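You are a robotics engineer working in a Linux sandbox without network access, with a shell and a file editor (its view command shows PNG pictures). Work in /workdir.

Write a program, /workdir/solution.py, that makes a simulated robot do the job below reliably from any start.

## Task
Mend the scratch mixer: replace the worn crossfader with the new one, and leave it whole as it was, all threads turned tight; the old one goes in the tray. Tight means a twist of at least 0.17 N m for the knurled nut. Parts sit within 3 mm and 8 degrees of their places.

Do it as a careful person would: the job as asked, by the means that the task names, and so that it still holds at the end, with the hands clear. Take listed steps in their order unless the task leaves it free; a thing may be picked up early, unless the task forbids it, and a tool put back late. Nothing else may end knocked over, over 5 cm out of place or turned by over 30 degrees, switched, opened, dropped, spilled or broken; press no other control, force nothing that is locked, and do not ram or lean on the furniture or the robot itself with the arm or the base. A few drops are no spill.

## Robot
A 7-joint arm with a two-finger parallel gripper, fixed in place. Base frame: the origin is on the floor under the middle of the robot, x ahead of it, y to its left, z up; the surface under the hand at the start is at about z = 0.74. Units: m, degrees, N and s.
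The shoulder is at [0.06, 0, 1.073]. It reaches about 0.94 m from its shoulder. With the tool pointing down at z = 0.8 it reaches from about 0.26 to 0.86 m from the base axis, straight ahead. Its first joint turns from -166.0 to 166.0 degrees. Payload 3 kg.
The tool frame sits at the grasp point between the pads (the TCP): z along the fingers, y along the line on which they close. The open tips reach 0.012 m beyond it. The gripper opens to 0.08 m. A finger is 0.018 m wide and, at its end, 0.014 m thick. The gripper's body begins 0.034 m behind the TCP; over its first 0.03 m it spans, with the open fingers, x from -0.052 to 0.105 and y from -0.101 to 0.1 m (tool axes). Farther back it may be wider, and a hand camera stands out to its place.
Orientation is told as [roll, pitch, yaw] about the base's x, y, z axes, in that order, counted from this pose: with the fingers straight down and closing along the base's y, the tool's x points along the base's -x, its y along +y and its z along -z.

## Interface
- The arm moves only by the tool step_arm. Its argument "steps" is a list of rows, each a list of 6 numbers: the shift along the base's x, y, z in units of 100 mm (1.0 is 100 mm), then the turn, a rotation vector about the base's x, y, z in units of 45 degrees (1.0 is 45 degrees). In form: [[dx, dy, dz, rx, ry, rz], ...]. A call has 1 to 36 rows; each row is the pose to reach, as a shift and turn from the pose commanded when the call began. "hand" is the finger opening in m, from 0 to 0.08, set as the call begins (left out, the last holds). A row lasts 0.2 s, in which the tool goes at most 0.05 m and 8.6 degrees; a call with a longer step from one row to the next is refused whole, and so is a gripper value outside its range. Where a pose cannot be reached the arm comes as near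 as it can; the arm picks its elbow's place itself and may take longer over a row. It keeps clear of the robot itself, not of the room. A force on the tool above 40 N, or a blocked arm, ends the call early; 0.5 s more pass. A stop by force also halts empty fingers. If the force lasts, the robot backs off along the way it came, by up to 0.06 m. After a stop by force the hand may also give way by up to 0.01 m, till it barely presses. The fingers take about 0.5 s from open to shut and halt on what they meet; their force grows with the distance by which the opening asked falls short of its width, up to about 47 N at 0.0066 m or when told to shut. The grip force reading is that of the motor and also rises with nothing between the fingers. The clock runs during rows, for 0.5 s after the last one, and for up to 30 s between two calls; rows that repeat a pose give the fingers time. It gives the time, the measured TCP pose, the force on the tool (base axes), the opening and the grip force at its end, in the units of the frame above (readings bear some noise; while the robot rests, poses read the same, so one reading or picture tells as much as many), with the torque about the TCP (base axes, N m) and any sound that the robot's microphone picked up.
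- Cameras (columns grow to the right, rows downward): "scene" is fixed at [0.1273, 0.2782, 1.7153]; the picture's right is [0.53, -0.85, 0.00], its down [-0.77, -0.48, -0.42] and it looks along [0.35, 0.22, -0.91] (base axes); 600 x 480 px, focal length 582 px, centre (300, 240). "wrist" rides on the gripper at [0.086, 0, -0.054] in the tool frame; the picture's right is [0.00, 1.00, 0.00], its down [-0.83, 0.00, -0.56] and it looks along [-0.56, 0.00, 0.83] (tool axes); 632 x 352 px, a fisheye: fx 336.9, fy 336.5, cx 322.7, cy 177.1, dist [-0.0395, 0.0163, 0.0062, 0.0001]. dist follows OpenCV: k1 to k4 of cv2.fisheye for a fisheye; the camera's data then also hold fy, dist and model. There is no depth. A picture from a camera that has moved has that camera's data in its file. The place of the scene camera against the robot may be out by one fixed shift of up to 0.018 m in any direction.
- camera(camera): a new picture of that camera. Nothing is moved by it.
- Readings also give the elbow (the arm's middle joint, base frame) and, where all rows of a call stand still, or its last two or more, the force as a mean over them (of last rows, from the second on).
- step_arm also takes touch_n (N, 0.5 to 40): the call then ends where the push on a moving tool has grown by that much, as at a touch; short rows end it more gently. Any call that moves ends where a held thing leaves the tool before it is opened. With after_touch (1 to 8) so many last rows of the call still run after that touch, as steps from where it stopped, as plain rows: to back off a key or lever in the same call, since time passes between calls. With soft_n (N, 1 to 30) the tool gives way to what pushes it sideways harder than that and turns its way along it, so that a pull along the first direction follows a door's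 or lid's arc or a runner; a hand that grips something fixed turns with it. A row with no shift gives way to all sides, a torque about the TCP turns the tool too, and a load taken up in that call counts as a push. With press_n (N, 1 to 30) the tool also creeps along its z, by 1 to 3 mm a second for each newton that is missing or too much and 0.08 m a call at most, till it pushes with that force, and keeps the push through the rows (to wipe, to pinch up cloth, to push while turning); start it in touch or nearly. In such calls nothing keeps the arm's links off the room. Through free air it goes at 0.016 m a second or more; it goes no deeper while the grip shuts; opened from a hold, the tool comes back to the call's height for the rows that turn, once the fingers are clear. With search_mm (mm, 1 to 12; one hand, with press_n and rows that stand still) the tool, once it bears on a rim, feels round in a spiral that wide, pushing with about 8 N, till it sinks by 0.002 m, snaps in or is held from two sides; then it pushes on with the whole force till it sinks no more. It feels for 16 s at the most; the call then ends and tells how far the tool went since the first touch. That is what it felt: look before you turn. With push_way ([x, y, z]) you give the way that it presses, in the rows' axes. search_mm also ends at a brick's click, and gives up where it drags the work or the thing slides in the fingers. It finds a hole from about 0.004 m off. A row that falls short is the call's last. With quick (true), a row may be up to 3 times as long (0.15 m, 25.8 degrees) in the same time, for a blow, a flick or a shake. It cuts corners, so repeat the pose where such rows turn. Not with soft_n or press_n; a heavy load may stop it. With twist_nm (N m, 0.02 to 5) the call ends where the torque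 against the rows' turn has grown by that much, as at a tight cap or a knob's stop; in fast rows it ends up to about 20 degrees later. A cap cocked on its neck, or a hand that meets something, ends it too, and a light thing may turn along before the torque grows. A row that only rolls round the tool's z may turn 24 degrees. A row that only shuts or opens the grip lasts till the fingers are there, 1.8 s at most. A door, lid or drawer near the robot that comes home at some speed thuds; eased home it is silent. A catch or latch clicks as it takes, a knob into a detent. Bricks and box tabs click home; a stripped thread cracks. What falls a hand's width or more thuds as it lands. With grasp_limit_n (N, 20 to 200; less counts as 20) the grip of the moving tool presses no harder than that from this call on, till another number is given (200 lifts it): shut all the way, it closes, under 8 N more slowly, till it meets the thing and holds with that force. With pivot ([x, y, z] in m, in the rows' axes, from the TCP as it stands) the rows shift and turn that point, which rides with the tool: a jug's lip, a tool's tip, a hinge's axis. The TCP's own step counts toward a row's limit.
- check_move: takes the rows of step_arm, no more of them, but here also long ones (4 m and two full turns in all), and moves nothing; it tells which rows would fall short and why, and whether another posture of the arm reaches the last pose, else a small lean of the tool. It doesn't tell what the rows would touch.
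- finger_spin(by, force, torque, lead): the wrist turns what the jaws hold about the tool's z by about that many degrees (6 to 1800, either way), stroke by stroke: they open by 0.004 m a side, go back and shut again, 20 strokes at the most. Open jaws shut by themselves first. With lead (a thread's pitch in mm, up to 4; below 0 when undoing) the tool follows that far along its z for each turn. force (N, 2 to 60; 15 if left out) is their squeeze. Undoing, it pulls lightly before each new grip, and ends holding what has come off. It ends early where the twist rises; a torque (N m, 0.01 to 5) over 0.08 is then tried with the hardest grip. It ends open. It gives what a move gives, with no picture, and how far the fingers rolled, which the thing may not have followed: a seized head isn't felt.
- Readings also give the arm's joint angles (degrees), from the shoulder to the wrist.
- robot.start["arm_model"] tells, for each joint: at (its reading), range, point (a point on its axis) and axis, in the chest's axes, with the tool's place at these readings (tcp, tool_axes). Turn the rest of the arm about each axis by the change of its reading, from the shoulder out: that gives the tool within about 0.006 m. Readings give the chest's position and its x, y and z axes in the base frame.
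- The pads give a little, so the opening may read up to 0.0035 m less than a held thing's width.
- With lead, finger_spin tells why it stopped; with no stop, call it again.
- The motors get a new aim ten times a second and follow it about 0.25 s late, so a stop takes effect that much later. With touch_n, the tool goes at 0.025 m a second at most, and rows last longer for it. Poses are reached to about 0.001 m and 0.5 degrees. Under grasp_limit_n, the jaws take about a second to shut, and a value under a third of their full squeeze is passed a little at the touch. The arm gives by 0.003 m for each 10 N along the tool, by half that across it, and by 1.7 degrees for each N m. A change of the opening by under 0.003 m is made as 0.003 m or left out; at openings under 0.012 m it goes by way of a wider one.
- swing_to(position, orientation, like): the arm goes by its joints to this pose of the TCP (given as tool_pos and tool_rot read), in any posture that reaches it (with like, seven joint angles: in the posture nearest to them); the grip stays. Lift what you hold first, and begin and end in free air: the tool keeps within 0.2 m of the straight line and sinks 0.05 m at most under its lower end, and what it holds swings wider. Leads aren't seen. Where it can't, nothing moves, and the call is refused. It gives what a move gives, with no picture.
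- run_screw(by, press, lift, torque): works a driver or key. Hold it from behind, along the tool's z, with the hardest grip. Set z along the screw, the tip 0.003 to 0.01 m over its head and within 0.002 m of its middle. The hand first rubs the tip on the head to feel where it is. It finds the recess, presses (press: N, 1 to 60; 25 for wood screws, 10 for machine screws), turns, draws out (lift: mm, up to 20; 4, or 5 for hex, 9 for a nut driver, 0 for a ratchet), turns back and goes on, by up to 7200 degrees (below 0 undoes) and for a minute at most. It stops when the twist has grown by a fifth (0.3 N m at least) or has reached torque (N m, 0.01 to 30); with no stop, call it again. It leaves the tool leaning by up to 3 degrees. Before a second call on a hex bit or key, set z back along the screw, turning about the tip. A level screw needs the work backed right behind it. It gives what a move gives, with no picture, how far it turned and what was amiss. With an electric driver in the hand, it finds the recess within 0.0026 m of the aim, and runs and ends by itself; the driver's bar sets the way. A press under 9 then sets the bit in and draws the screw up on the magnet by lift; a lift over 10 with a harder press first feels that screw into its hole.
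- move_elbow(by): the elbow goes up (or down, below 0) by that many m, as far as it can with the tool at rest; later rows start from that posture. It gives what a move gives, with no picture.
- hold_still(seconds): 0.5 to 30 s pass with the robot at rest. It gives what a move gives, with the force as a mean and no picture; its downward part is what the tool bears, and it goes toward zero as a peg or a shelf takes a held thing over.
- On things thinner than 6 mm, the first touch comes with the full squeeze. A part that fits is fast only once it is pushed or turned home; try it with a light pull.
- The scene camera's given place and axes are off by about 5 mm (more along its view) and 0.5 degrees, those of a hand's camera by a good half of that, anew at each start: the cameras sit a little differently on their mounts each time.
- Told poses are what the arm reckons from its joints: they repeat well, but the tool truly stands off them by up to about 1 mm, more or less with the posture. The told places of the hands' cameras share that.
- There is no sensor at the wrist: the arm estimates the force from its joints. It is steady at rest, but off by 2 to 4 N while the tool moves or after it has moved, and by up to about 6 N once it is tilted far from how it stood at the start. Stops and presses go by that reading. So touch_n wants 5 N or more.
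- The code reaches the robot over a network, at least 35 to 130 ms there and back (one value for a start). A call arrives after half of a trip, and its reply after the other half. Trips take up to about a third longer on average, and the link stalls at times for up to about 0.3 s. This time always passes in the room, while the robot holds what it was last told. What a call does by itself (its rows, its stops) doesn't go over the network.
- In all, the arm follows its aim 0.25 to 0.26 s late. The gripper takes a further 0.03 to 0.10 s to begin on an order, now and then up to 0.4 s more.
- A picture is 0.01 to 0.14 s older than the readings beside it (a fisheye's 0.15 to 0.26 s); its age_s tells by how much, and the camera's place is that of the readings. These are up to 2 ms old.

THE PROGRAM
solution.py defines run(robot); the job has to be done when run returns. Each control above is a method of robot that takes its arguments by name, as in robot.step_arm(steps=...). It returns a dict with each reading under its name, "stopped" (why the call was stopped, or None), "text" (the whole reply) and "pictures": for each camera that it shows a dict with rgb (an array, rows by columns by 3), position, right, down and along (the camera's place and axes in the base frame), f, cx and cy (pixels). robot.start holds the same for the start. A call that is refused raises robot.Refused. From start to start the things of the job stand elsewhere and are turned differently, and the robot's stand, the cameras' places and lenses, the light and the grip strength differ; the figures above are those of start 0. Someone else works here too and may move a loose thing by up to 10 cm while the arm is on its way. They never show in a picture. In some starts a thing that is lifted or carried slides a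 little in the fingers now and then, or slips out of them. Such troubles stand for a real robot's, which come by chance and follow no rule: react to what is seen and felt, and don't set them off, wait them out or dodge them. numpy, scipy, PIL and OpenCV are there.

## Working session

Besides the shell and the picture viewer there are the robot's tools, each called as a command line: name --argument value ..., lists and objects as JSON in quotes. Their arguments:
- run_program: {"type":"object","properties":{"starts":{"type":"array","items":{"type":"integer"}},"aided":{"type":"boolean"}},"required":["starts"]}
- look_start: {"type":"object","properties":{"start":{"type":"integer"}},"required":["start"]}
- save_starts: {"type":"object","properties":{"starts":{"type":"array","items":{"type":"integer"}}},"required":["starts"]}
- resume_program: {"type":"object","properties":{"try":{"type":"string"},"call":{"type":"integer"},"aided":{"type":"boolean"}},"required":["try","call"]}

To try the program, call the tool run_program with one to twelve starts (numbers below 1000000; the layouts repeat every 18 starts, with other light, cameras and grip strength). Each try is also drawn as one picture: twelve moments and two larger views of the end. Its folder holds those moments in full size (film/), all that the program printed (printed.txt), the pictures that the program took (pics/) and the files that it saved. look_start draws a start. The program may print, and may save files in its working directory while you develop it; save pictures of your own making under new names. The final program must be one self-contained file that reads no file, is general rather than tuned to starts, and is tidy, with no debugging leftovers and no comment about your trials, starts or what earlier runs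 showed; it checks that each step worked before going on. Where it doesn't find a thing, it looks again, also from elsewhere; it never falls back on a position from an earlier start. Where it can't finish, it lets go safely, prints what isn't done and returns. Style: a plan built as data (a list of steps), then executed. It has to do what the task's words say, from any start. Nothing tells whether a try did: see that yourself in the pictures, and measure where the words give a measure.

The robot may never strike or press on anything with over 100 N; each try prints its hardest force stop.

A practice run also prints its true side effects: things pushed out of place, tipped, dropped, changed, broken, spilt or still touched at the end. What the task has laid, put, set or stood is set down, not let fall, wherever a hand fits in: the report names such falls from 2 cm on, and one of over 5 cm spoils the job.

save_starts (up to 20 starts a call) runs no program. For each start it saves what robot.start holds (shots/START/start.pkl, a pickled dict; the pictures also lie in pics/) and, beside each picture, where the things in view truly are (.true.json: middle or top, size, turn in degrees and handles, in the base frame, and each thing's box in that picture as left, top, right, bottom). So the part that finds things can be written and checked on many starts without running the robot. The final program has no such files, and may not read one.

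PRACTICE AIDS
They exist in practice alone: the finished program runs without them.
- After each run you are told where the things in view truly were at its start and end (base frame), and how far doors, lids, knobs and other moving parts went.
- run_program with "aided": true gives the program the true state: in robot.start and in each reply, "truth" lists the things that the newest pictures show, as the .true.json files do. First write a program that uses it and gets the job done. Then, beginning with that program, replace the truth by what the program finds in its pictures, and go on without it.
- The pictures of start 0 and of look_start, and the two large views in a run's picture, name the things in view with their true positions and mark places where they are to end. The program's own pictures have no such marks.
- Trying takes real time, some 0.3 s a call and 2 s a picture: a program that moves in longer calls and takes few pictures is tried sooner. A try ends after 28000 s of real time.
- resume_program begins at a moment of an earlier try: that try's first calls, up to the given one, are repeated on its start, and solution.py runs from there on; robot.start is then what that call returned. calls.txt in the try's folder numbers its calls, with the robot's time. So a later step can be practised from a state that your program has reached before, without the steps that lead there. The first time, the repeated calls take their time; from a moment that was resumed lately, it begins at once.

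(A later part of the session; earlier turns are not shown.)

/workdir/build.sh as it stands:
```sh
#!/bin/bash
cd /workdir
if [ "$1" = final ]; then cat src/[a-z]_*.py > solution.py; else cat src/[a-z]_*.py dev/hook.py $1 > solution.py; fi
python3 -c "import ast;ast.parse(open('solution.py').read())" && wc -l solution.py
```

```bash
cd /workdir && cat src/g_* src/h_*
```

```text
# ------------------------------------------------------------------ knowing where things are

# Tool places and yaws in the mixer's frame from which the hand camera's mounting is worked out.
CLOSE_UPS = [((0.07, -0.02, 0.15), 45), ((0.0, 0.0, 0.125), 90),
             ((-0.07, -0.02, 0.15), 135), ((0.0, 0.0, 0.13), 180)]
NEAREST, FARTHEST = 0.3, 0.95  # the distances from the robot between which things are sought
EXPECTED, UNLIKELY = 0.07, -0.1  # added to the score of a pose that is as expected, or askew
GROUNDS = {"table": 0.0, "yellow": TRAY_FLOOR, "black": MIXER_TOP, "red": COVER_TOP}


def overview(azimuth, from_behind=False):
    radius, yaw = (0.6, azimuth + 140) if from_behind else (0.39, azimuth)
    return tool_at(radius * heading(azimuth) + (TABLE_Z + 0.35) * UP, yaw)


class Workshop:
    """The arm, the mixer, the parts and the room around them."""

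    def __init__(self, robot):
        self.arm = Arm(robot)
        self.parts = make_parts()
        self.trim = np.eye(4)
        self.mixer = self.bench = self.snag = None

    def look(self, tool=None, wide_open=False, **options):
        """A view from the hand camera, from this pose if one is given."""
        if wide_open and not self.arm.load:
            options["hand"] = 0.08
        if tool is not None:
            self.arm.travel(tool, **options)
        view = View(self.arm.picture("wrist"), self.trim,
                    draw_fingers(self.arm.gap).at(self.arm.pose))
        part = self.arm.load
        if part is None:
            return view
        self.see_hold(part, view)
        return view.behind(part.shape.at(self.arm.pose @ part.hold))

    def see_hold(self, part, view):
        """Note how a part now sits in the fingers; tells whether it is seen there."""
        tool = self.arm.pose

        def fitted(x, z, pitch, leeway=1.0):
            return edge_fit([view], part.shape, tool @ shift(x, 0, z) @ turn(y=pitch) @ part.hold,
                            leeway * np.array([0.004, 0.0007, 0.004, 1, 6, 1]), axes=tool[:3, :3])

        best = max((fitted(0, z, 0) for z in (0, 0.004)), key=support_of)
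        if support_of(best) < 0.6:
            best = max((fitted(x, z, pitch) for x in (-0.006, 0, 0.006) for z in (-0.004, 0.003, 0.01)
                        for pitch in (-15, 0, 15)), key=support_of)
        seen, support = inverse(tool) @ best[0], support_of(best)
        moved = np.linalg.norm(place_of(seen) - place_of(part.hold)) > 0.0015 \
            or np.linalg.norm(turn_between(part.hold, seen)) > 3
        if moved and support > max(0.5, support_of(fitted(0, 0, 0, 0.03)) + 0.04):
            part.hold = seen
        return support > 0.5

    def assembly(self, without=None):
        return Shape.join(draw_mixer(), *[part.shape.at(part.fit.seat) for part in
                                          self.parts.values() if part.seated and part is not without])

    def loose(self, without=None):
        return [part for part in self.parts.values() if part.pose is not None
                and not part.seated and part not in (without, self.arm.load)]

    def stands(self):
        return [part for part in self.loose() if part.is_nut() and part.upright()]

    def seat_of(self, part):
        return self.mixer @ part.fit.seat

    def find_mixer(self):
        """Pick the mixer out in a wide view, and make sure of it from above."""
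        shape, ahead = self.assembly(), bearing(place_of(self.arm.pose))
        for side in (None, 0, 40, -40, 80, -80):
            view = View(self.arm.picture("scene")) if side is None \
                else self.look(overview(ahead + side))
            found = hunt(view, shape, [(UPRIGHT, range(0, 360, 15))], "black", "table",
                         TABLE_Z, 0.4 * heading(ahead), 0.7)
            score, pose = max(found, key=score_of, default=(0, None))
            if score > 0.4:
                view = self.look(pose @ tool_at((0, -0.04, 0.25), 90))
                score, pose = recognise(view, shape, [pose], "table", 0.04)
                if score > 0.4:
                    self.mixer = pose
                    return view
        raise Setback("the mixer is not to be found")

    def track_mixer(self, view):
        pose, support, _ = edge_fit([view], self.assembly(), self.mixer, (0.003, 0.003, 0, 0, 0, 1))
        if support < 0.45:
            self.find_mixer()
            raise Setback("the mixer was not where it had been")
        self.mixer = pose

    def calibrate(self, views):
        views = views + [self.look(self.mixer @ tool_at(*close_up)) for close_up in CLOSE_UPS]
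        mixer, support, trim = edge_fit(views, self.assembly(), self.mixer, FLAT,
                                        (8, 6, 4, 3, 2, 1, 0.7, 0.7), trim=np.eye(4))
        if support < 0.55:
            raise Setback("the views of the mixer do not agree")
        self.mixer, self.trim = mixer, trim
        return views

    def map_bench(self, views=()):
        """Map what stands on the table; the things of the job are kept apart from the map."""
        ahead = bearing(place_of(self.mixer))
        wide = [self.look(overview(ahead + side)) for side in (25, -10, -45)]
        wide += [self.look(overview(ahead + side, True)) for side in (-45, -20, 10)]
        self.bench = Bench(wide + list(views), 0.4 * heading(ahead))
        for shape in self.things():
            self.bench.forget(shape)
        return wide

    def things(self, without=None):
        return [self.assembly(without).at(self.mixer)] + [part.placed() for part in self.loose(without)]

    def grounds_at(self, part, places):
        """The colour of what a part would rest on at each place; empty beyond the table."""
        cover, tray = self.parts["cover"], self.parts["tray"]
        grounds = np.where(self.bench.table, "table", "").astype("U6")
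        if tray.pose is not None and part is not tray:
            grounds[self.bench.patch(tray.placed().corners)] = "yellow"
        grounds[self.bench.patch(apply(self.mixer, draw_mixer().corners))] = "black"
        if cover.seated:
            grounds[self.bench.patch(apply(self.seat_of(cover), cover.shape.corners))] = "red"
        return grounds[tuple(np.moveaxis(self.bench.cells(places), -1, 0))]

    def ground_under(self, part, pose):
        return str(self.grounds_at(part, apply(pose, part.shape.middle())))

    def sightings(self, part, view, near, reach):
        """The scores and poses with which a view may show the part, the likeliest first."""
        taken = [place_of(other.pose) for other in self.loose(part) if other.colour == part.colour]
        taken += [place_of(self.seat_of(other)) for other in self.parts.values() if other.seated]
        controls, found = apply(self.mixer, CONTROLS), []
        for ground, level in GROUNDS.items():
            hunted = hunt(view, part.shape, part.rests, part.colour, ground, TABLE_Z + level, near,
                          reach, lambda places: self.grounds_at(part, places) == ground)
            found += [(score, pose) for score, pose in hunted
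                      if score > 0.6 * part.sure and self.ground_under(part, pose) == ground
                      and all(apart(place_of(pose), place) > 0.012 for place in taken)
                      and apart(apply(pose, part.shape.middle()), controls).min() > 0.022]
        return sorted(found, key=score_of, reverse=True)

    def shows(self, view, part, others=()):
        """Tells whether the part is about where it was, or as otherwise sighted; notes where."""
        found = list(others)
        if part.pose is not None:
            ground = self.ground_under(part, part.pose) or "table"
            score, pose = recognise(view, part.shape, [part.pose], ground, 0.015)
            found.append((score + EXPECTED, pose))
        score, pose = max(found, key=score_of, default=(0, None))
        if score <= part.sure:
            return False
        if part.pose is not None and pose[2, 2] > 0.9 and pose[:3, 0] @ part.pose[:3, 0] < 0:
            pose = pose @ turn(z=180)
        part.pose = pose
        return True

    def look_at(self, place, level, sides=(0, 45, -45, 90, -90, 135)):
        """A view of a place from the handiest pose at this level, else from where the hand is."""
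        outward, back = heading(bearing(place)), 0.45 * (level - CRUISE_Z)
        tools = [tool_at([*(place - back * heading(yaw) + out * outward)[:2], level], yaw)
                 for out in (0, -0.06, 0.04, -0.12) for yaw in bearing(place) + np.array(sides)]
        costs = self.awkwardness(tools, 0.08) + 0.01 * np.arange(len(tools))
        index = self.first_in_reach(tools, costs, 3 * BUMP)
        return self.look(None if index is None else tools[index], wide_open=True)

    def confirm(self, part, pose):
        """Look closely for a part at a pose or right beside it; in doubt, from a second side."""
        place = apply(pose, part.shape.middle())
        for _ in range(2 if NEAREST < radius_of(place) < FARTHEST else 0):
            view = self.look_at(place, CRUISE_Z)
            found = self.sightings(part, view, place, 0.05)
            if found and part.fit:
                _, flat = found[0]
                score, pose = propped(view, part.shape, flat, self.ground_under(part, flat))
                found.append((score + UNLIKELY, pose))
            if self.shows(view, part, found):
                return True
            if all(score < 0.8 * part.sure for score, _ in found):
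                break
            self.arm.shunned.append(self.arm.aim)
        return False

    def searches(self, part):
        """Wider and wider views, each with the place and the reach of a search in it."""
        if part.pose is not None:
            near = place_of(part.pose)
            for sides in (0, 30, -30), (90, 120, -90):
                yield self.look_at(near, TABLE_Z + 0.2, sides), near, 0.2
        for azimuth in bearing(place_of(self.mixer)) + np.array([-10, 25, 55, -45, -75]):
            yield self.look(overview(azimuth), wide_open=True), 0.6 * heading(azimuth), 0.4

    def locate(self, part):
        """Find a loose part: where it was, then around there, then all over the bench."""
        if part.pose is not None:
            near_seat = part.fit and apart(place_of(part.pose), place_of(self.seat_of(part))) < 0.03
            if near_seat and self.on_seat(part) or self.confirm(part, part.pose):
                return
        tried = []
        for search in self.searches(part):
            for _, pose in self.sightings(part, *search)[:2]:
                if all(apart(place_of(pose), place) > 0.02 for place in tried):
                    tried.append(place_of(pose))
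                    if self.confirm(part, pose):
                        return
        raise Setback(f"the {part.name} is not to be found")

    def in_tray(self, part):
        """See whether the tray's floor shows a good patch of the part's colour."""
        tray = self.parts["tray"]
        view = self.look_at(place_of(tray.pose), CRUISE_Z)
        floor = np.broadcast_arrays(np.linspace(-58, 58, 30)[:, None], np.linspace(-43, 43, 22), 12)
        pixels = view.project(apply(tray.pose, np.stack(floor, -1) / 1000))
        return ((view.sample(view.match(part.colour), pixels) > 0.5).mean() > 0.06
                and (view.sample(view.match(tray.colour), pixels) > 0.5).mean() > 0.3)

    def over_seat(self, part):
        """Look at the mixer from above a part's seat, and note where it stands now."""
        tool = at_least(raised(self.seat_of(part) @ part.top_grip.frame, 0.04), CRUISE_Z)
        view = self.look(tool, wide_open=True)
        self.track_mixer(view)
        return view

    def standoff(self, part, view):
        """How far a part stands above its seat; a lot if it is not seen there."""
        seat = self.seat_of(part)
        view = view.behind(self.assembly(part).at(self.mixer))
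        tries = [edge_fit([view], part.shape, raised(seat, height), (5e-4, 5e-4, 0.004, 0, 0, 0))
                 for height in np.arange(0, part.fit.entry + 0.002, 0.004)]
        pose, support, _ = max(tries, key=support_of)
        return pose[2, 3] - seat[2, 3] if support > 0.5 else np.inf

    def on_seat(self, part):
        """See whether a part is on its seat, home or not."""
        height = self.standoff(part, self.over_seat(part))
        part.seated = height < 0.04
        if part.seated or part.pose is None:
            part.pose = raised(self.seat_of(part), height if 0.002 < height < 0.04 else 0)
        return part.seated

    def note_snag(self):
        """Fingers that are stopped twice at one place have found something that the map lacks."""
        place = place_of(self.arm.pose)
        if self.snag is not None and apart(self.snag, place) < 0.01:
            points = apply(self.arm.pose, underside(self.arm.gap))
            self.bench.block(points[points[:, 2] < TABLE_Z + 0.03])
        self.snag = place

    def awkwardness(self, tools, opening, without=None, more=np.zeros((0, 3))):
        """For each tool pose, a cost for crowding and strain; more points may ride along."""
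        tools = np.asarray(tools)
        heights = self.bench.with_things(self.things(without))
        points = np.concatenate([hand_points(tools, opening), carried(tools, more)], axis=1)
        return self.bench.crowding(heights, points) + self.arm.strain(tools)

    def first_in_reach(self, tools, costs, limit=np.inf):
        """Which of the tool poses in reach costs least; None if none keeps to a given limit."""
        for index in np.argsort(costs)[:25]:
            if costs[index] < limit and self.arm.can_reach(tools[index]):
                return index
        if limit == np.inf:
            raise Setback("no pose is in reach")
        return None


# ------------------------------------------------------------------ handling

HOVER = 0.055
ON_NUT = shift(z=NUT_HEIGHT)


def grasp(shop, part, grip):
    """Come down on a part and shut the fingers on it."""
    arm, tool = shop.arm, part.pose @ grip.frame
    arm.travel(raised(tool, 0.035), hand=grip.opening)
    if arm.feel(tool) and arm.pose[2, 3] > tool[2, 3] + 0.002:
        shop.note_snag()
        raise Setback(f"the fingers met something on their way to the {part.name}")
    arm.fingers(0, grip.force)
    if abs(arm.gap - grip.width) > 0.003:
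        raise Setback(f"the fingers missed the {part.name}")
    x, _, z = place_of(inverse(arm.pose) @ tool)
    part.grip, part.hold = grip, shift(x, 0, z) @ inverse(grip.frame)


def let_go(shop):
    part = shop.arm.unload()
    shop.arm.fingers(part.grip.opening)


def take(shop, part, grips, limit=np.inf):
    """Lift a loose part with the handiest of the grips; tells whether one was handy enough."""
    arm = shop.arm
    spins = range(0, 360, 30 if part.is_nut() else 180) if abs(part.pose[2, 2]) > 0.9 else [0]
    choices = [(spin, grip) for spin in spins for grip in grips]
    tools = [part.pose @ turn(z=spin) @ grip.frame for spin, grip in choices]
    costs = [shop.awkwardness([tool], grip.opening, part)[0] + 3 * grip.width
             + (spin == 180 and not part.is_nut()) * 3 for tool, (spin, grip) in zip(tools, choices)]
    index = shop.first_in_reach(tools, costs, limit)
    if index is None:
        arm.shunned += tools
        return False
    spin, grip = choices[index]
    part.pose = part.pose @ turn(z=spin)
    view = shop.look(raised(tools[index], HOVER), hand=grip.opening)
    if not shop.shows(view, part):
        raise Setback(f"the {part.name} is no longer where it was")
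    grasp(shop, part, grip)
    if not shop.see_hold(part, shop.look()):
        raise Setback(f"the {part.name} is not rightly between the fingers")
    arm.load = part
    arm.rise(HOVER)
    return True


def apron(part, pose):
    """Points on the table under and closely around a part."""
    corners = part.shape.at(pose).corners
    middle = corners.mean(0)
    outward = unit((corners - middle) * [1, 1, 0])
    hull = cv2.convexHull(np.float32((corners + 0.015 * outward)[:, :2].copy()))[:, 0]
    grid = middle[:2] + 0.012 * (np.argwhere(np.ones((17, 17))) - 8)
    grid = grid[[cv2.pointPolygonTest(hull, tuple(point), False) >= 0 for point in grid]]
    return np.c_[grid, np.full(len(grid), TABLE_Z)]


def free_spot(shop, later=None):
    """The handiest pose for the load on the table; later is a grip that has to have room there."""
    part = shop.arm.load
    tilts = [(part.grip.down, range(0, 360, 15))]
    rests = np.array(resting_poses(part.shape, tilts, (0, 0), TABLE_Z))
    around = apply(part.hold @ inverse(rests[0]), apron(part, rests[0]))
    places, margins = shop.bench.places()
    radii, way = radius_of(places), apart(places, place_of(shop.mixer))
    costs = 0.7 * way + 25 * np.maximum(0.07 + np.abs(part.shape.corners).max() - margins, 0)
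    usable = (radii > 0.4) & (radii < 0.76) & (way < 0.6) & (costs < 1.5)
    poses = np.array([shift(*place) @ rests for place in places[usable]]).reshape(-1, 4, 4)
    tools = poses @ inverse(part.hold)
    costs = np.repeat(costs[usable], len(rests))
    costs += shop.awkwardness(tools, part.grip.opening, more=around)
    if later is not None:
        tools = poses @ later.frame
        costs += shop.awkwardness(tools, later.opening)
    return poses[shop.first_in_reach(tools, costs)]


def spot_on_nut(shop, nuts):
    """The best of the nuts as a stand for the fader in the hand, and the fader's pose on it."""
    part, choices, costs = shop.arm.load, [], []
    for nut in nuts:
        poses = np.array([shift(*place_of(nut.pose)) @ turn(z=yaw) @ ON_NUT
                          for yaw in range(0, 360, 10)])
        choices += [(nut, pose) for pose in poses]
        costs += list(shop.awkwardness(poses @ inverse(part.hold), part.grip.opening, nut)
                      + shop.arm.strain(poses @ part.top_grip.frame))
    return choices[shop.first_in_reach([pose @ inverse(part.hold) for _, pose in choices], costs)]


def spot_in_tray(shop):
    """The load's pose in the tray; for a far tray the hand leans outward."""
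    part, tray = shop.arm.load, shop.parts["tray"]
    sideways = heading(bearing(place_of(tray.pose)) + 90)
    choices = [(x, y, lean, yaw) for x in (-0.02, -0.01, 0, 0.01, 0.02) for y in (-0.015, 0, 0.015)
               for lean in (0, 6, 12, 18) for yaw in range(0, 360, 15)]
    tools = np.array([shift(*apply(tray.pose, (x, y, 0))) @ turn(*-lean * sideways)
                      @ tool_at((0, 0, 0), yaw) for x, y, lean, yaw in choices])
    tips = underside(part.grip.opening)
    points = carried(tools, np.vstack([part.shape.at(part.hold).corners, tips[tips[:, 2] > -0.01]]))
    tools[:, 2, 3] += TABLE_Z + TRAY_FLOOR - points[..., 2].min(1)
    extent = abs(apply(inverse(tray.pose), points)[..., :2]).max(1)
    costs = (shop.awkwardness(tools, part.grip.opening, tray) + np.abs(choices) @ [4, 6, 0.03, 0]
             + 200 * np.maximum(extent - [0.055, 0.040], 0).sum(1))
    return tools[shop.first_in_reach(tools, costs)] @ part.hold


def set_down(shop, pose, on_table=True):
    """Lower the load till it bears, let go and draw back."""
    arm, part = shop.arm, shop.arm.load
    view = shop.look(raised(pose @ inverse(part.hold), HOVER))
    ground = apron(part, pose)
    covered = (view.sample(view.match("table"), view.project(ground)[None]) < 0.15).mean()
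    if covered < 0.15 or not on_table:
        tool = pose @ inverse(part.hold)
        arm.travel(raised(tool, 0.025))
        arm.feel(raised(tool, -0.009))
    height = (arm.pose @ part.hold)[2, 3] - pose[2, 3]
    if height > 0.006 and on_table:
        shop.bench.block(ground)
    if not -0.004 < height <= 0.006:
        raise Setback(f"the {part.name} does not come to rest where it is meant to")
    let_go(shop)
    part.pose = raised(part.pose, -height)
    arm.rise(HOVER)


def park(shop):
    """Put the load by, with room for what comes next, and see how it stands there.

    The new fader would topple on its pins, so a nut serves as its stand.
    """
    part, fader = shop.arm.load, shop.parts["new fader"]
    if part is fader and part.grip.down is UPRIGHT and shop.stands():
        nut, _ = spot_on_nut(shop, shop.stands())
        shop.locate(nut)
        if not nut.upright():
            raise Setback(f"the {nut.name} is no use as a stand")
        set_down(shop, spot_on_nut(shop, [nut])[1], on_table=False)
    else:
        later = part.rest_like(part.grip.down).tipping or part.top_grip
        if part.is_nut() and later is part.top_grip and not (fader.seated or fader.upright()):
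            later = fader.rests[-1].tipping
            later = later._replace(frame=ON_NUT @ turn(z=-90) @ later.frame)
        set_down(shop, free_spot(shop, later))
    if not shop.shows(shop.look(), part):
        shop.locate(part)
```

```bash
cd /workdir && cat src/i_* dev/hook.py dev/inject.py dev/lg.sh dev/sub.py
```

```text
# ------------------------------------------------------------------ work on the mixer

STROKE = 125  # a stroke of the wrist goes this far to either side of its middle
STROKES = 10  # enough for the length of a stud's thread
PITCH, THREAD = 0.0008, 0.005  # of the studs, and how far a nut travels on them
NUT_FREE, NUT_LIGHT, NUT_FIRM = 0.033, 0.022, 0.016  # openings of the fingers
TIGHT = 0.3  # N m; well over what the task asks, as the arm's sense of twist is rough


def twirl(shop, nut, way, squeeze, strokes):
    """Turn the nut between the fingers stroke by stroke: way 1 undoes it, way -1 does it up."""
    arm, lowest = shop.arm, (shop.seat_of(nut) @ nut.top_grip.frame)[2, 3]
    for _ in range(strokes):
        arm.roll(-way * STROKE, NUT_FREE)
        level = np.clip(arm.aim[2, 3] + way * PITCH * STROKE / 180, lowest, lowest + THREAD)
        arm.roll(way * STROKE, squeeze, level - arm.aim[2, 3])
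    arm.roll(0, NUT_FREE)


def unseat(shop, part):
    """Take a part off the mixer."""
    arm = shop.arm
    if not shop.on_seat(part):
        raise Setback(f"the {part.name} is not on its seat")
    grasp(shop, part, part.top_grip)
    if part.is_nut():
        twirl(shop, part, 1, NUT_FIRM, STROKES)
        arm.fingers(0, part.grip.force)
    start = arm.aim
    arm.load, part.seated = part, False
    if arm.feel(raised(start, part.fit.entry + 0.008), part.fit.push + 5):
        arm.follow([start])
        let_go(shop)
        part.seated = True
        raise Setback(f"the {part.name} is still held fast")
    arm.rise(0.02)


def insert(shop, part):
    """Bring the load down on its seat, feel it in and push it home."""
    arm = shop.arm
    shop.over_seat(part)
    if not part.held_well():
        raise Setback(f"the {part.name} has slid in the fingers")
    tool = shop.seat_of(part) @ inverse(part.hold)
    thread = THREAD if part.is_nut() else 0.0

    def height():
        return arm.pose[2, 3] - tool[2, 3] - thread

    arm.travel(raised(tool, part.fit.entry + 0.008))
    arm.feel(raised(tool, -0.005))
    if height() > 0.002:
        arm.press(part.fit.push, search_mm=3)
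    if height() > 0.003:
        raise Setback(f"the {part.name} does not go onto its seat")
    if not part.is_nut():
        arm.press(part.fit.push)


def run_down(shop, nut):
    """Spin the nut in the fingers down its thread with a light grip."""
    shop.arm.roll(-STROKE, NUT_LIGHT)
    shop.arm.unload()
    nut.seated = True
    twirl(shop, nut, -1, NUT_LIGHT, STROKES - 1)


def tighten(shop, nut):
    """Turn a nut that is down with a firm grip, then feel that it takes the twist."""
    arm = shop.arm
    nut.pose = shop.seat_of(nut)
    grasp(shop, nut, nut.top_grip)
    for strokes in 3, 1, 1, 1:
        twirl(shop, nut, -1, NUT_FIRM, strokes)
        if arm.takes_twist(TIGHT):
            arm.fingers(nut.top_grip.opening)
            return
    raise Setback(f"the {nut.name} does not get tight")


def check_seat(shop, part):
    shop.arm.rise(0.03)
    if shop.standoff(part, shop.over_seat(part)) > 0.002:
        view = shop.look(shop.mixer @ tool_at((0, 0, 0.13), 100))
        shop.track_mixer(view)
        if shop.standoff(part, view) > 0.002:
            raise Setback(f"the {part.name} is not home")


# ------------------------------------------------------------------ the steps of the job

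def survey(shop):
    wide = shop.map_bench(shop.calibrate([shop.find_mixer()]))
    for part in shop.parts["tray"], shop.parts["new fader"]:
        found = [sighting for view in wide[:2]
                 for sighting in shop.sightings(part, view, place_of(shop.mixer), 0.45)]
        part.pose = max(found, key=score_of, default=(0, None))[1]
        shop.locate(part)
        shop.bench.forget(part.placed())


def pick_up(shop, part, leeway=1.0):
    """Get a part into the hand from wherever it is.

    One that lies is taken so as to tip it, unless that is more awkward than the leeway.
    """
    if shop.arm.load is part:
        return
    if not part.seated:
        shop.locate(part)
    if part.seated:
        unseat(shop, part)
        return
    rest = part.rest_like(part.pose)
    if not (rest.tipping and take(shop, part, [rest.tipping], leeway)):
        take(shop, part, rest.grips)


def set_aside(shop, part):
    for leeway in 1.0, 2.5, BUMP, 2 * BUMP:
        if part.name == "new fader" and shop.arm.load is not part and not shop.stands():
            set_aside(shop, shop.parts["right nut"])
        pick_up(shop, part, leeway)
        park(shop)
        if part.upright():
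            return
    raise Setback(f"the {part.name} does not stay upright")


def scrap(shop, part):
    if not (part.seated or shop.arm.load) and shop.in_tray(part):
        return
    pick_up(shop, part, leeway=0)
    shop.locate(shop.parts["tray"])
    set_down(shop, spot_in_tray(shop), on_table=False)
    if not shop.in_tray(part):
        raise Setback(f"the {part.name} is not in the tray")


def fit(shop, part):
    pick_up(shop, part)
    if not part.held_well():
        set_aside(shop, part)
        pick_up(shop, part)
    insert(shop, part)
    if part.is_nut():
        run_down(shop, part)
        check_seat(shop, part)
        tighten(shop, part)
    else:
        let_go(shop)
        part.seated = True
    check_seat(shop, part)


def stand_clear(shop):
    shop.arm.travel(overview(bearing(place_of(shop.mixer))))


PLAN = [
    ("find the mixer, the tray and the new fader", survey),
    ("pull off the cap", set_aside, "cap"),
    ("undo the right nut", set_aside, "right nut"),
    ("stand the new fader up", set_aside, "new fader"),
    ("undo the left nut", set_aside, "left nut"),
    ("lift off the cover", set_aside, "cover"),
    ("put the worn fader in the tray", scrap, "worn fader"),
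    ("plug in the new fader", fit, "new fader"),
    ("put the cover back", fit, "cover"),
    ("do the left nut up tight", fit, "left nut"),
    ("do the right nut up tight", fit, "right nut"),
    ("push the cap on", fit, "cap"),
    ("take the hand away", stand_clear),
]
ATTEMPTS = 8


def withdraw(arm):
    """Get up from the work; fingers that carry nothing let go first."""
    if not arm.load and arm.gap < 0.077:
        arm.fingers(min(arm.gap + 0.016, 0.08))
    arm.rise(max(CRUISE_Z - arm.aim[2, 3], 0.005))


def attempt(shop, title, action, *names):
    """Carry out one step, beginning afresh after a setback; tells whether it is done."""
    for count in range(ATTEMPTS):
        try:
            if count:
                withdraw(shop.arm)
            action(shop, *[shop.parts[name] for name in names])
            return True
        except (Setback, shop.arm.robot.Refused) as trouble:
            print(f"{title}: {trouble}")
    return False


def give_up(shop):
    withdraw(shop.arm)
    if shop.arm.load:
        set_down(shop, free_spot(shop))
        withdraw(shop.arm)


def run(robot):
    shop = Workshop(robot)
    for index, step in enumerate(PLAN):
        if not attempt(shop, *step):
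            attempt(shop, "let go", give_up)
            print("Not done:", "; ".join(title for title, *_ in PLAN[index:]))
            return
    print("Done: the new fader is in, the mixer is whole and the worn fader is in the tray.")


# ---- dev hook
import pickle, time, traceback, sys
LOG = open('log.txt', 'w', buffering=1)
DEV = dict(n=0, truth=[], t=0, views=0)
def log(*a): print(f"[{DEV['n']:3d} {DEV['t']:6.1f}]", *a, file=LOG)
def _f(p): return 'None' if p is None else '(%.1f %.1f %.1f yaw %.1f tilt %.1f)' % (*(p[:3, 3] * 1000), bearing(p[:3, 0]), angle_between(p[:3, 2], UP))
TN = {'cap': 'fader cap', 'cover': 'fader cover', 'worn fader': 'worn crossfader', 'new fader': 'new crossfader', 'tray': 'scrap tray', 'left nut': 'knurled nut', 'right nut': 'knurled nut', 'mixer': 'scratch mixer'}
def _tr(name, near):
    c = [t for t in DEV['truth'] if t['name'] == TN[name]]
    if not c: return ''
    t = min(c, key=lambda t: np.linalg.norm(np.array(t.get('centre', t.get('top'))) - near))
    p = np.array(t.get('centre', t.get('top')))
    return 'TRUE d=%s yaw %s tilt %s' % (np.round((near - p) * 1000, 1).tolist(), t.get('yaw'), t.get('tilt'))
def _mid(part, pose): return apply(pose, part.shape.middle())
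class Spy:
    def __init__(s, r): s.r = r; s.start = r.start; s.Refused = r.Refused
    def __getattr__(s, name):
        def call(**kw):
            d = getattr(s.r, name)(**kw); DEV['n'] += 1; DEV['t'] = d.get('time_s', DEV['t'])
            if d.get('truth'): DEV['truth'] = d['truth']
            if name == 'camera': return d
            extra = [l for l in d['text'].split('\n') if not l.startswith(('chest', 'elbow', 'joint', 'time_s', 'tool_', 'contact_', 'moment', 'finger_gap', 'grip_force', 'every row', 'mean force'))]
            k = {a: b for a, b in kw.items() if a not in ('steps', 'quick', 'push_way', 'grasp_limit_n')}
            if name == 'check_move':
                if extra: log('   check', extra[0][:200])
            else: log('  ', name if name != 'step_arm' else f"x{len(kw['steps'])}", k or '', np.round(np.array(d['tool_pos']) * 1000, 1).tolist(), d['tool_rot'], 'F', d['contact_force'], 'gap %.1f' % (d['finger_gap'] * 1000), 'J', *np.int32(d['joint angles']), ' / '.join(x for x in extra if not x.startswith('stops so far')).replace('the force on the tool changed by as much as was asked; the commanded pose now lies on the row\'s line, as far along as the tool got', 'TOUCH')[:300])
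            return d
        return call
def _wrap(owner, name, after=None, before=None):
    orig = owner[name] if isinstance(owner, dict) else getattr(owner, name)
    def w(*a, **k):
        if before: before(*a, **k)
        r = orig(*a, **k)
        if after: after(r, *a, **k)
        return r
    if isinstance(owner, dict): owner[name] = w
    else: setattr(owner, name, w)
G = globals()
def _state(shop): return {k: v for k, v in vars(shop).items() if k not in ('arm', 'bench', 'parts')} | {'parts': {n: {k: getattr(p, k) for k in ('pose', 'hold', 'seated')} for n, p in shop.parts.items()}, 'load': shop.arm.load and shop.arm.load.name, 'tool': shop.arm.pose, 'gap': shop.arm.gap}
def _pic(r, arm, camera):
    DEV['views'] += 1
    pickle.dump(dict(pic=r, state=_state(DEV['shop']), truth=DEV['truth']), open('v%03d.pkl' % DEV['views'], 'wb'))
    log('   view', DEV['views'], camera)
_wrap(Arm, 'picture', _pic)
_wrap(Workshop, '__init__', lambda r, s, robot: DEV.update(shop=s))
_wrap(G, 'edge_fit', lambda r, *a, **k: DEV.setdefault('sup', []).append(round(r[1], 2)))
_wrap(G, 'recognise', lambda r, *a, **k: DEV.update(rec=r))
_mx = lambda s: _f(s.mixer) + ' ' + _tr('mixer', apply(s.mixer, (0, .076, .0415)))
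_wrap(Workshop, 'find_mixer', lambda r, s: log('found mixer %.2f' % DEV['rec'][0], _mx(s)))
_wrap(Workshop, 'track_mixer', lambda r, s, v: log('mixer', DEV['sup'][-1], _mx(s)))
_wrap(Workshop, 'calibrate', lambda r, s, v: log('calibrated', DEV['sup'][-1], _mx(s), np.round(s.trim[:3, 3] * 1000, 1), np.round(turn_between(np.eye(4), s.trim), 2)))
_wrap(Workshop, 'map_bench', lambda r, s, *a: pickle.dump(vars(s.bench), open('bench.pkl', 'wb')))
_wrap(Workshop, 'shows', lambda r, s, v, p, others=(): log('shows', p.name, r, '%.2f' % DEV['rec'][0], ['%.2f' % o[0] for o in others], _f(p.pose), p.pose is not None and _tr(p.name, _mid(p, p.pose))))
_wrap(Workshop, 'in_tray', lambda r, s, p: log('in tray', r))
_wrap(Workshop, 'sightings', lambda r, s, p, *a: log('sightings', p.name, [('%.2f' % sc, _f(po)) for sc, po in r]))
_wrap(Workshop, 'standoff', lambda r, s, p, v: log('standoff', p.name, '%.1f' % (r * 1000), DEV['sup'][-3:], _tr(p.name, _mid(p, s.seat_of(p)))))
_wrap(Workshop, 'see_hold', lambda r, s, p, v: log('in hand', p.name, r, DEV['sup'][-3:], 'off', np.round((place_of(p.hold) - place_of(inverse(p.grip.frame))) * 1000, 1), np.round(turn_between(inverse(p.grip.frame), p.hold), 1), _tr(p.name, _mid(p, s.arm.pose @ p.hold))))
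_wrap(Workshop, 'first_in_reach', lambda r, s, tools, costs, *a: log('none of cost %.2f' % min(costs)) if r is None else log('chose cost %.2f (best %.2f)' % (costs[r], min(costs)), _f(tools[r]), 'wind %.0f' % wind_of(tools[r])))
_wrap(G, 'attempt', None, lambda shop, title, *a: log('=====', title))
_init = Setback.__init__
Setback.__init__ = lambda s, m: (log('!!!!! SETBACK', m), _init(s, m))[1]
_run = run
def run(robot):
    t0 = time.process_time()
    try: _run(Spy(robot))
    except Exception:
        log(traceback.format_exc()); print(traceback.format_exc()[-600:])
    print('t=%.0f calls=%d cpu=%.0f' % (DEV['t'], DEV['n'], time.process_time() - t0))
_wrap(Arm, 'untwist', None, lambda a: (log('UNTWIST', a.reading['joint angles']), print('untwist', DEV['n'], a.reading['joint angles'])))
_wrap(Arm, 'elbow_is_out', lambda r, a: r and log('ELBOW OUT'))

# ---- dev fault injection: open the fingers now and then while carrying
import os
SEED, RATE, MOST = 1, 0.09, 5
_follow = Arm.follow
def follow(arm, poses, **options):
    if 'rng' not in DEV: DEV.update(rng=np.random.default_rng(SEED + int(abs(arm.pose[:3, 3] @ [1e4, 1e6, 1e5]))), drops=0)
    rng = DEV['rng']
    if arm.load and len(poses) > 2 and 'hand' not in options and DEV['drops'] < MOST and rng.random() < RATE:
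        k = int(rng.integers(1, len(poses) - 1)); DEV['drops'] += 1
        if not _follow(arm, poses[:k], **options): return False
        part = arm.load; log('>>>>> DROP', part.name, _f(arm.pose @ part.hold))
        o = {a: b for a, b in options.items() if a == 'quick'}
        _follow(arm, [poses[k]], hand=min(0.08, part.grip.width + 0.02), grasp_limit_n=200, **o)
        arm.note(dict(tool_rot=LAST['tool_rot'], tool_pos=LAST['tool_pos'], finger_gap=0.0, text='', stopped='x'))
    return _follow(arm, poses, **options)
Arm.follow = follow
LAST = {}
_wrap(Arm, 'note', None, lambda a, reply, *r: LAST.update(reply))
_unload = Arm.unload
def unload(arm):
    if arm.gap == 0.0: arm.gap = 0.079
    return _unload(arm)
Arm.unload = unload
#!/bin/bash
# lg.sh run from-pattern count : filtered log
f=$(ls -d /workdir/runs/$1*)/log.txt
grep -v -E "view [0-9]+|x1[0-3] \{'hand': 0.0(33|16|21)\}" $f | sed -n "/$2/,\$p" | head -${3:-60} | cut -c1-${4:-230}
def sub(p,a,b):
    p='/workdir/src/'+p.replace('.py','')+'.py' if '/' not in p else p
    s=open(p).read(); assert a in s,(p,a); open(p,'w').write(s.replace(a,b))
```

```bash
cd /workdir && ./build.sh && mkdir -p old && cp -r src old/src_033
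```

```text
1688 solution.py
```

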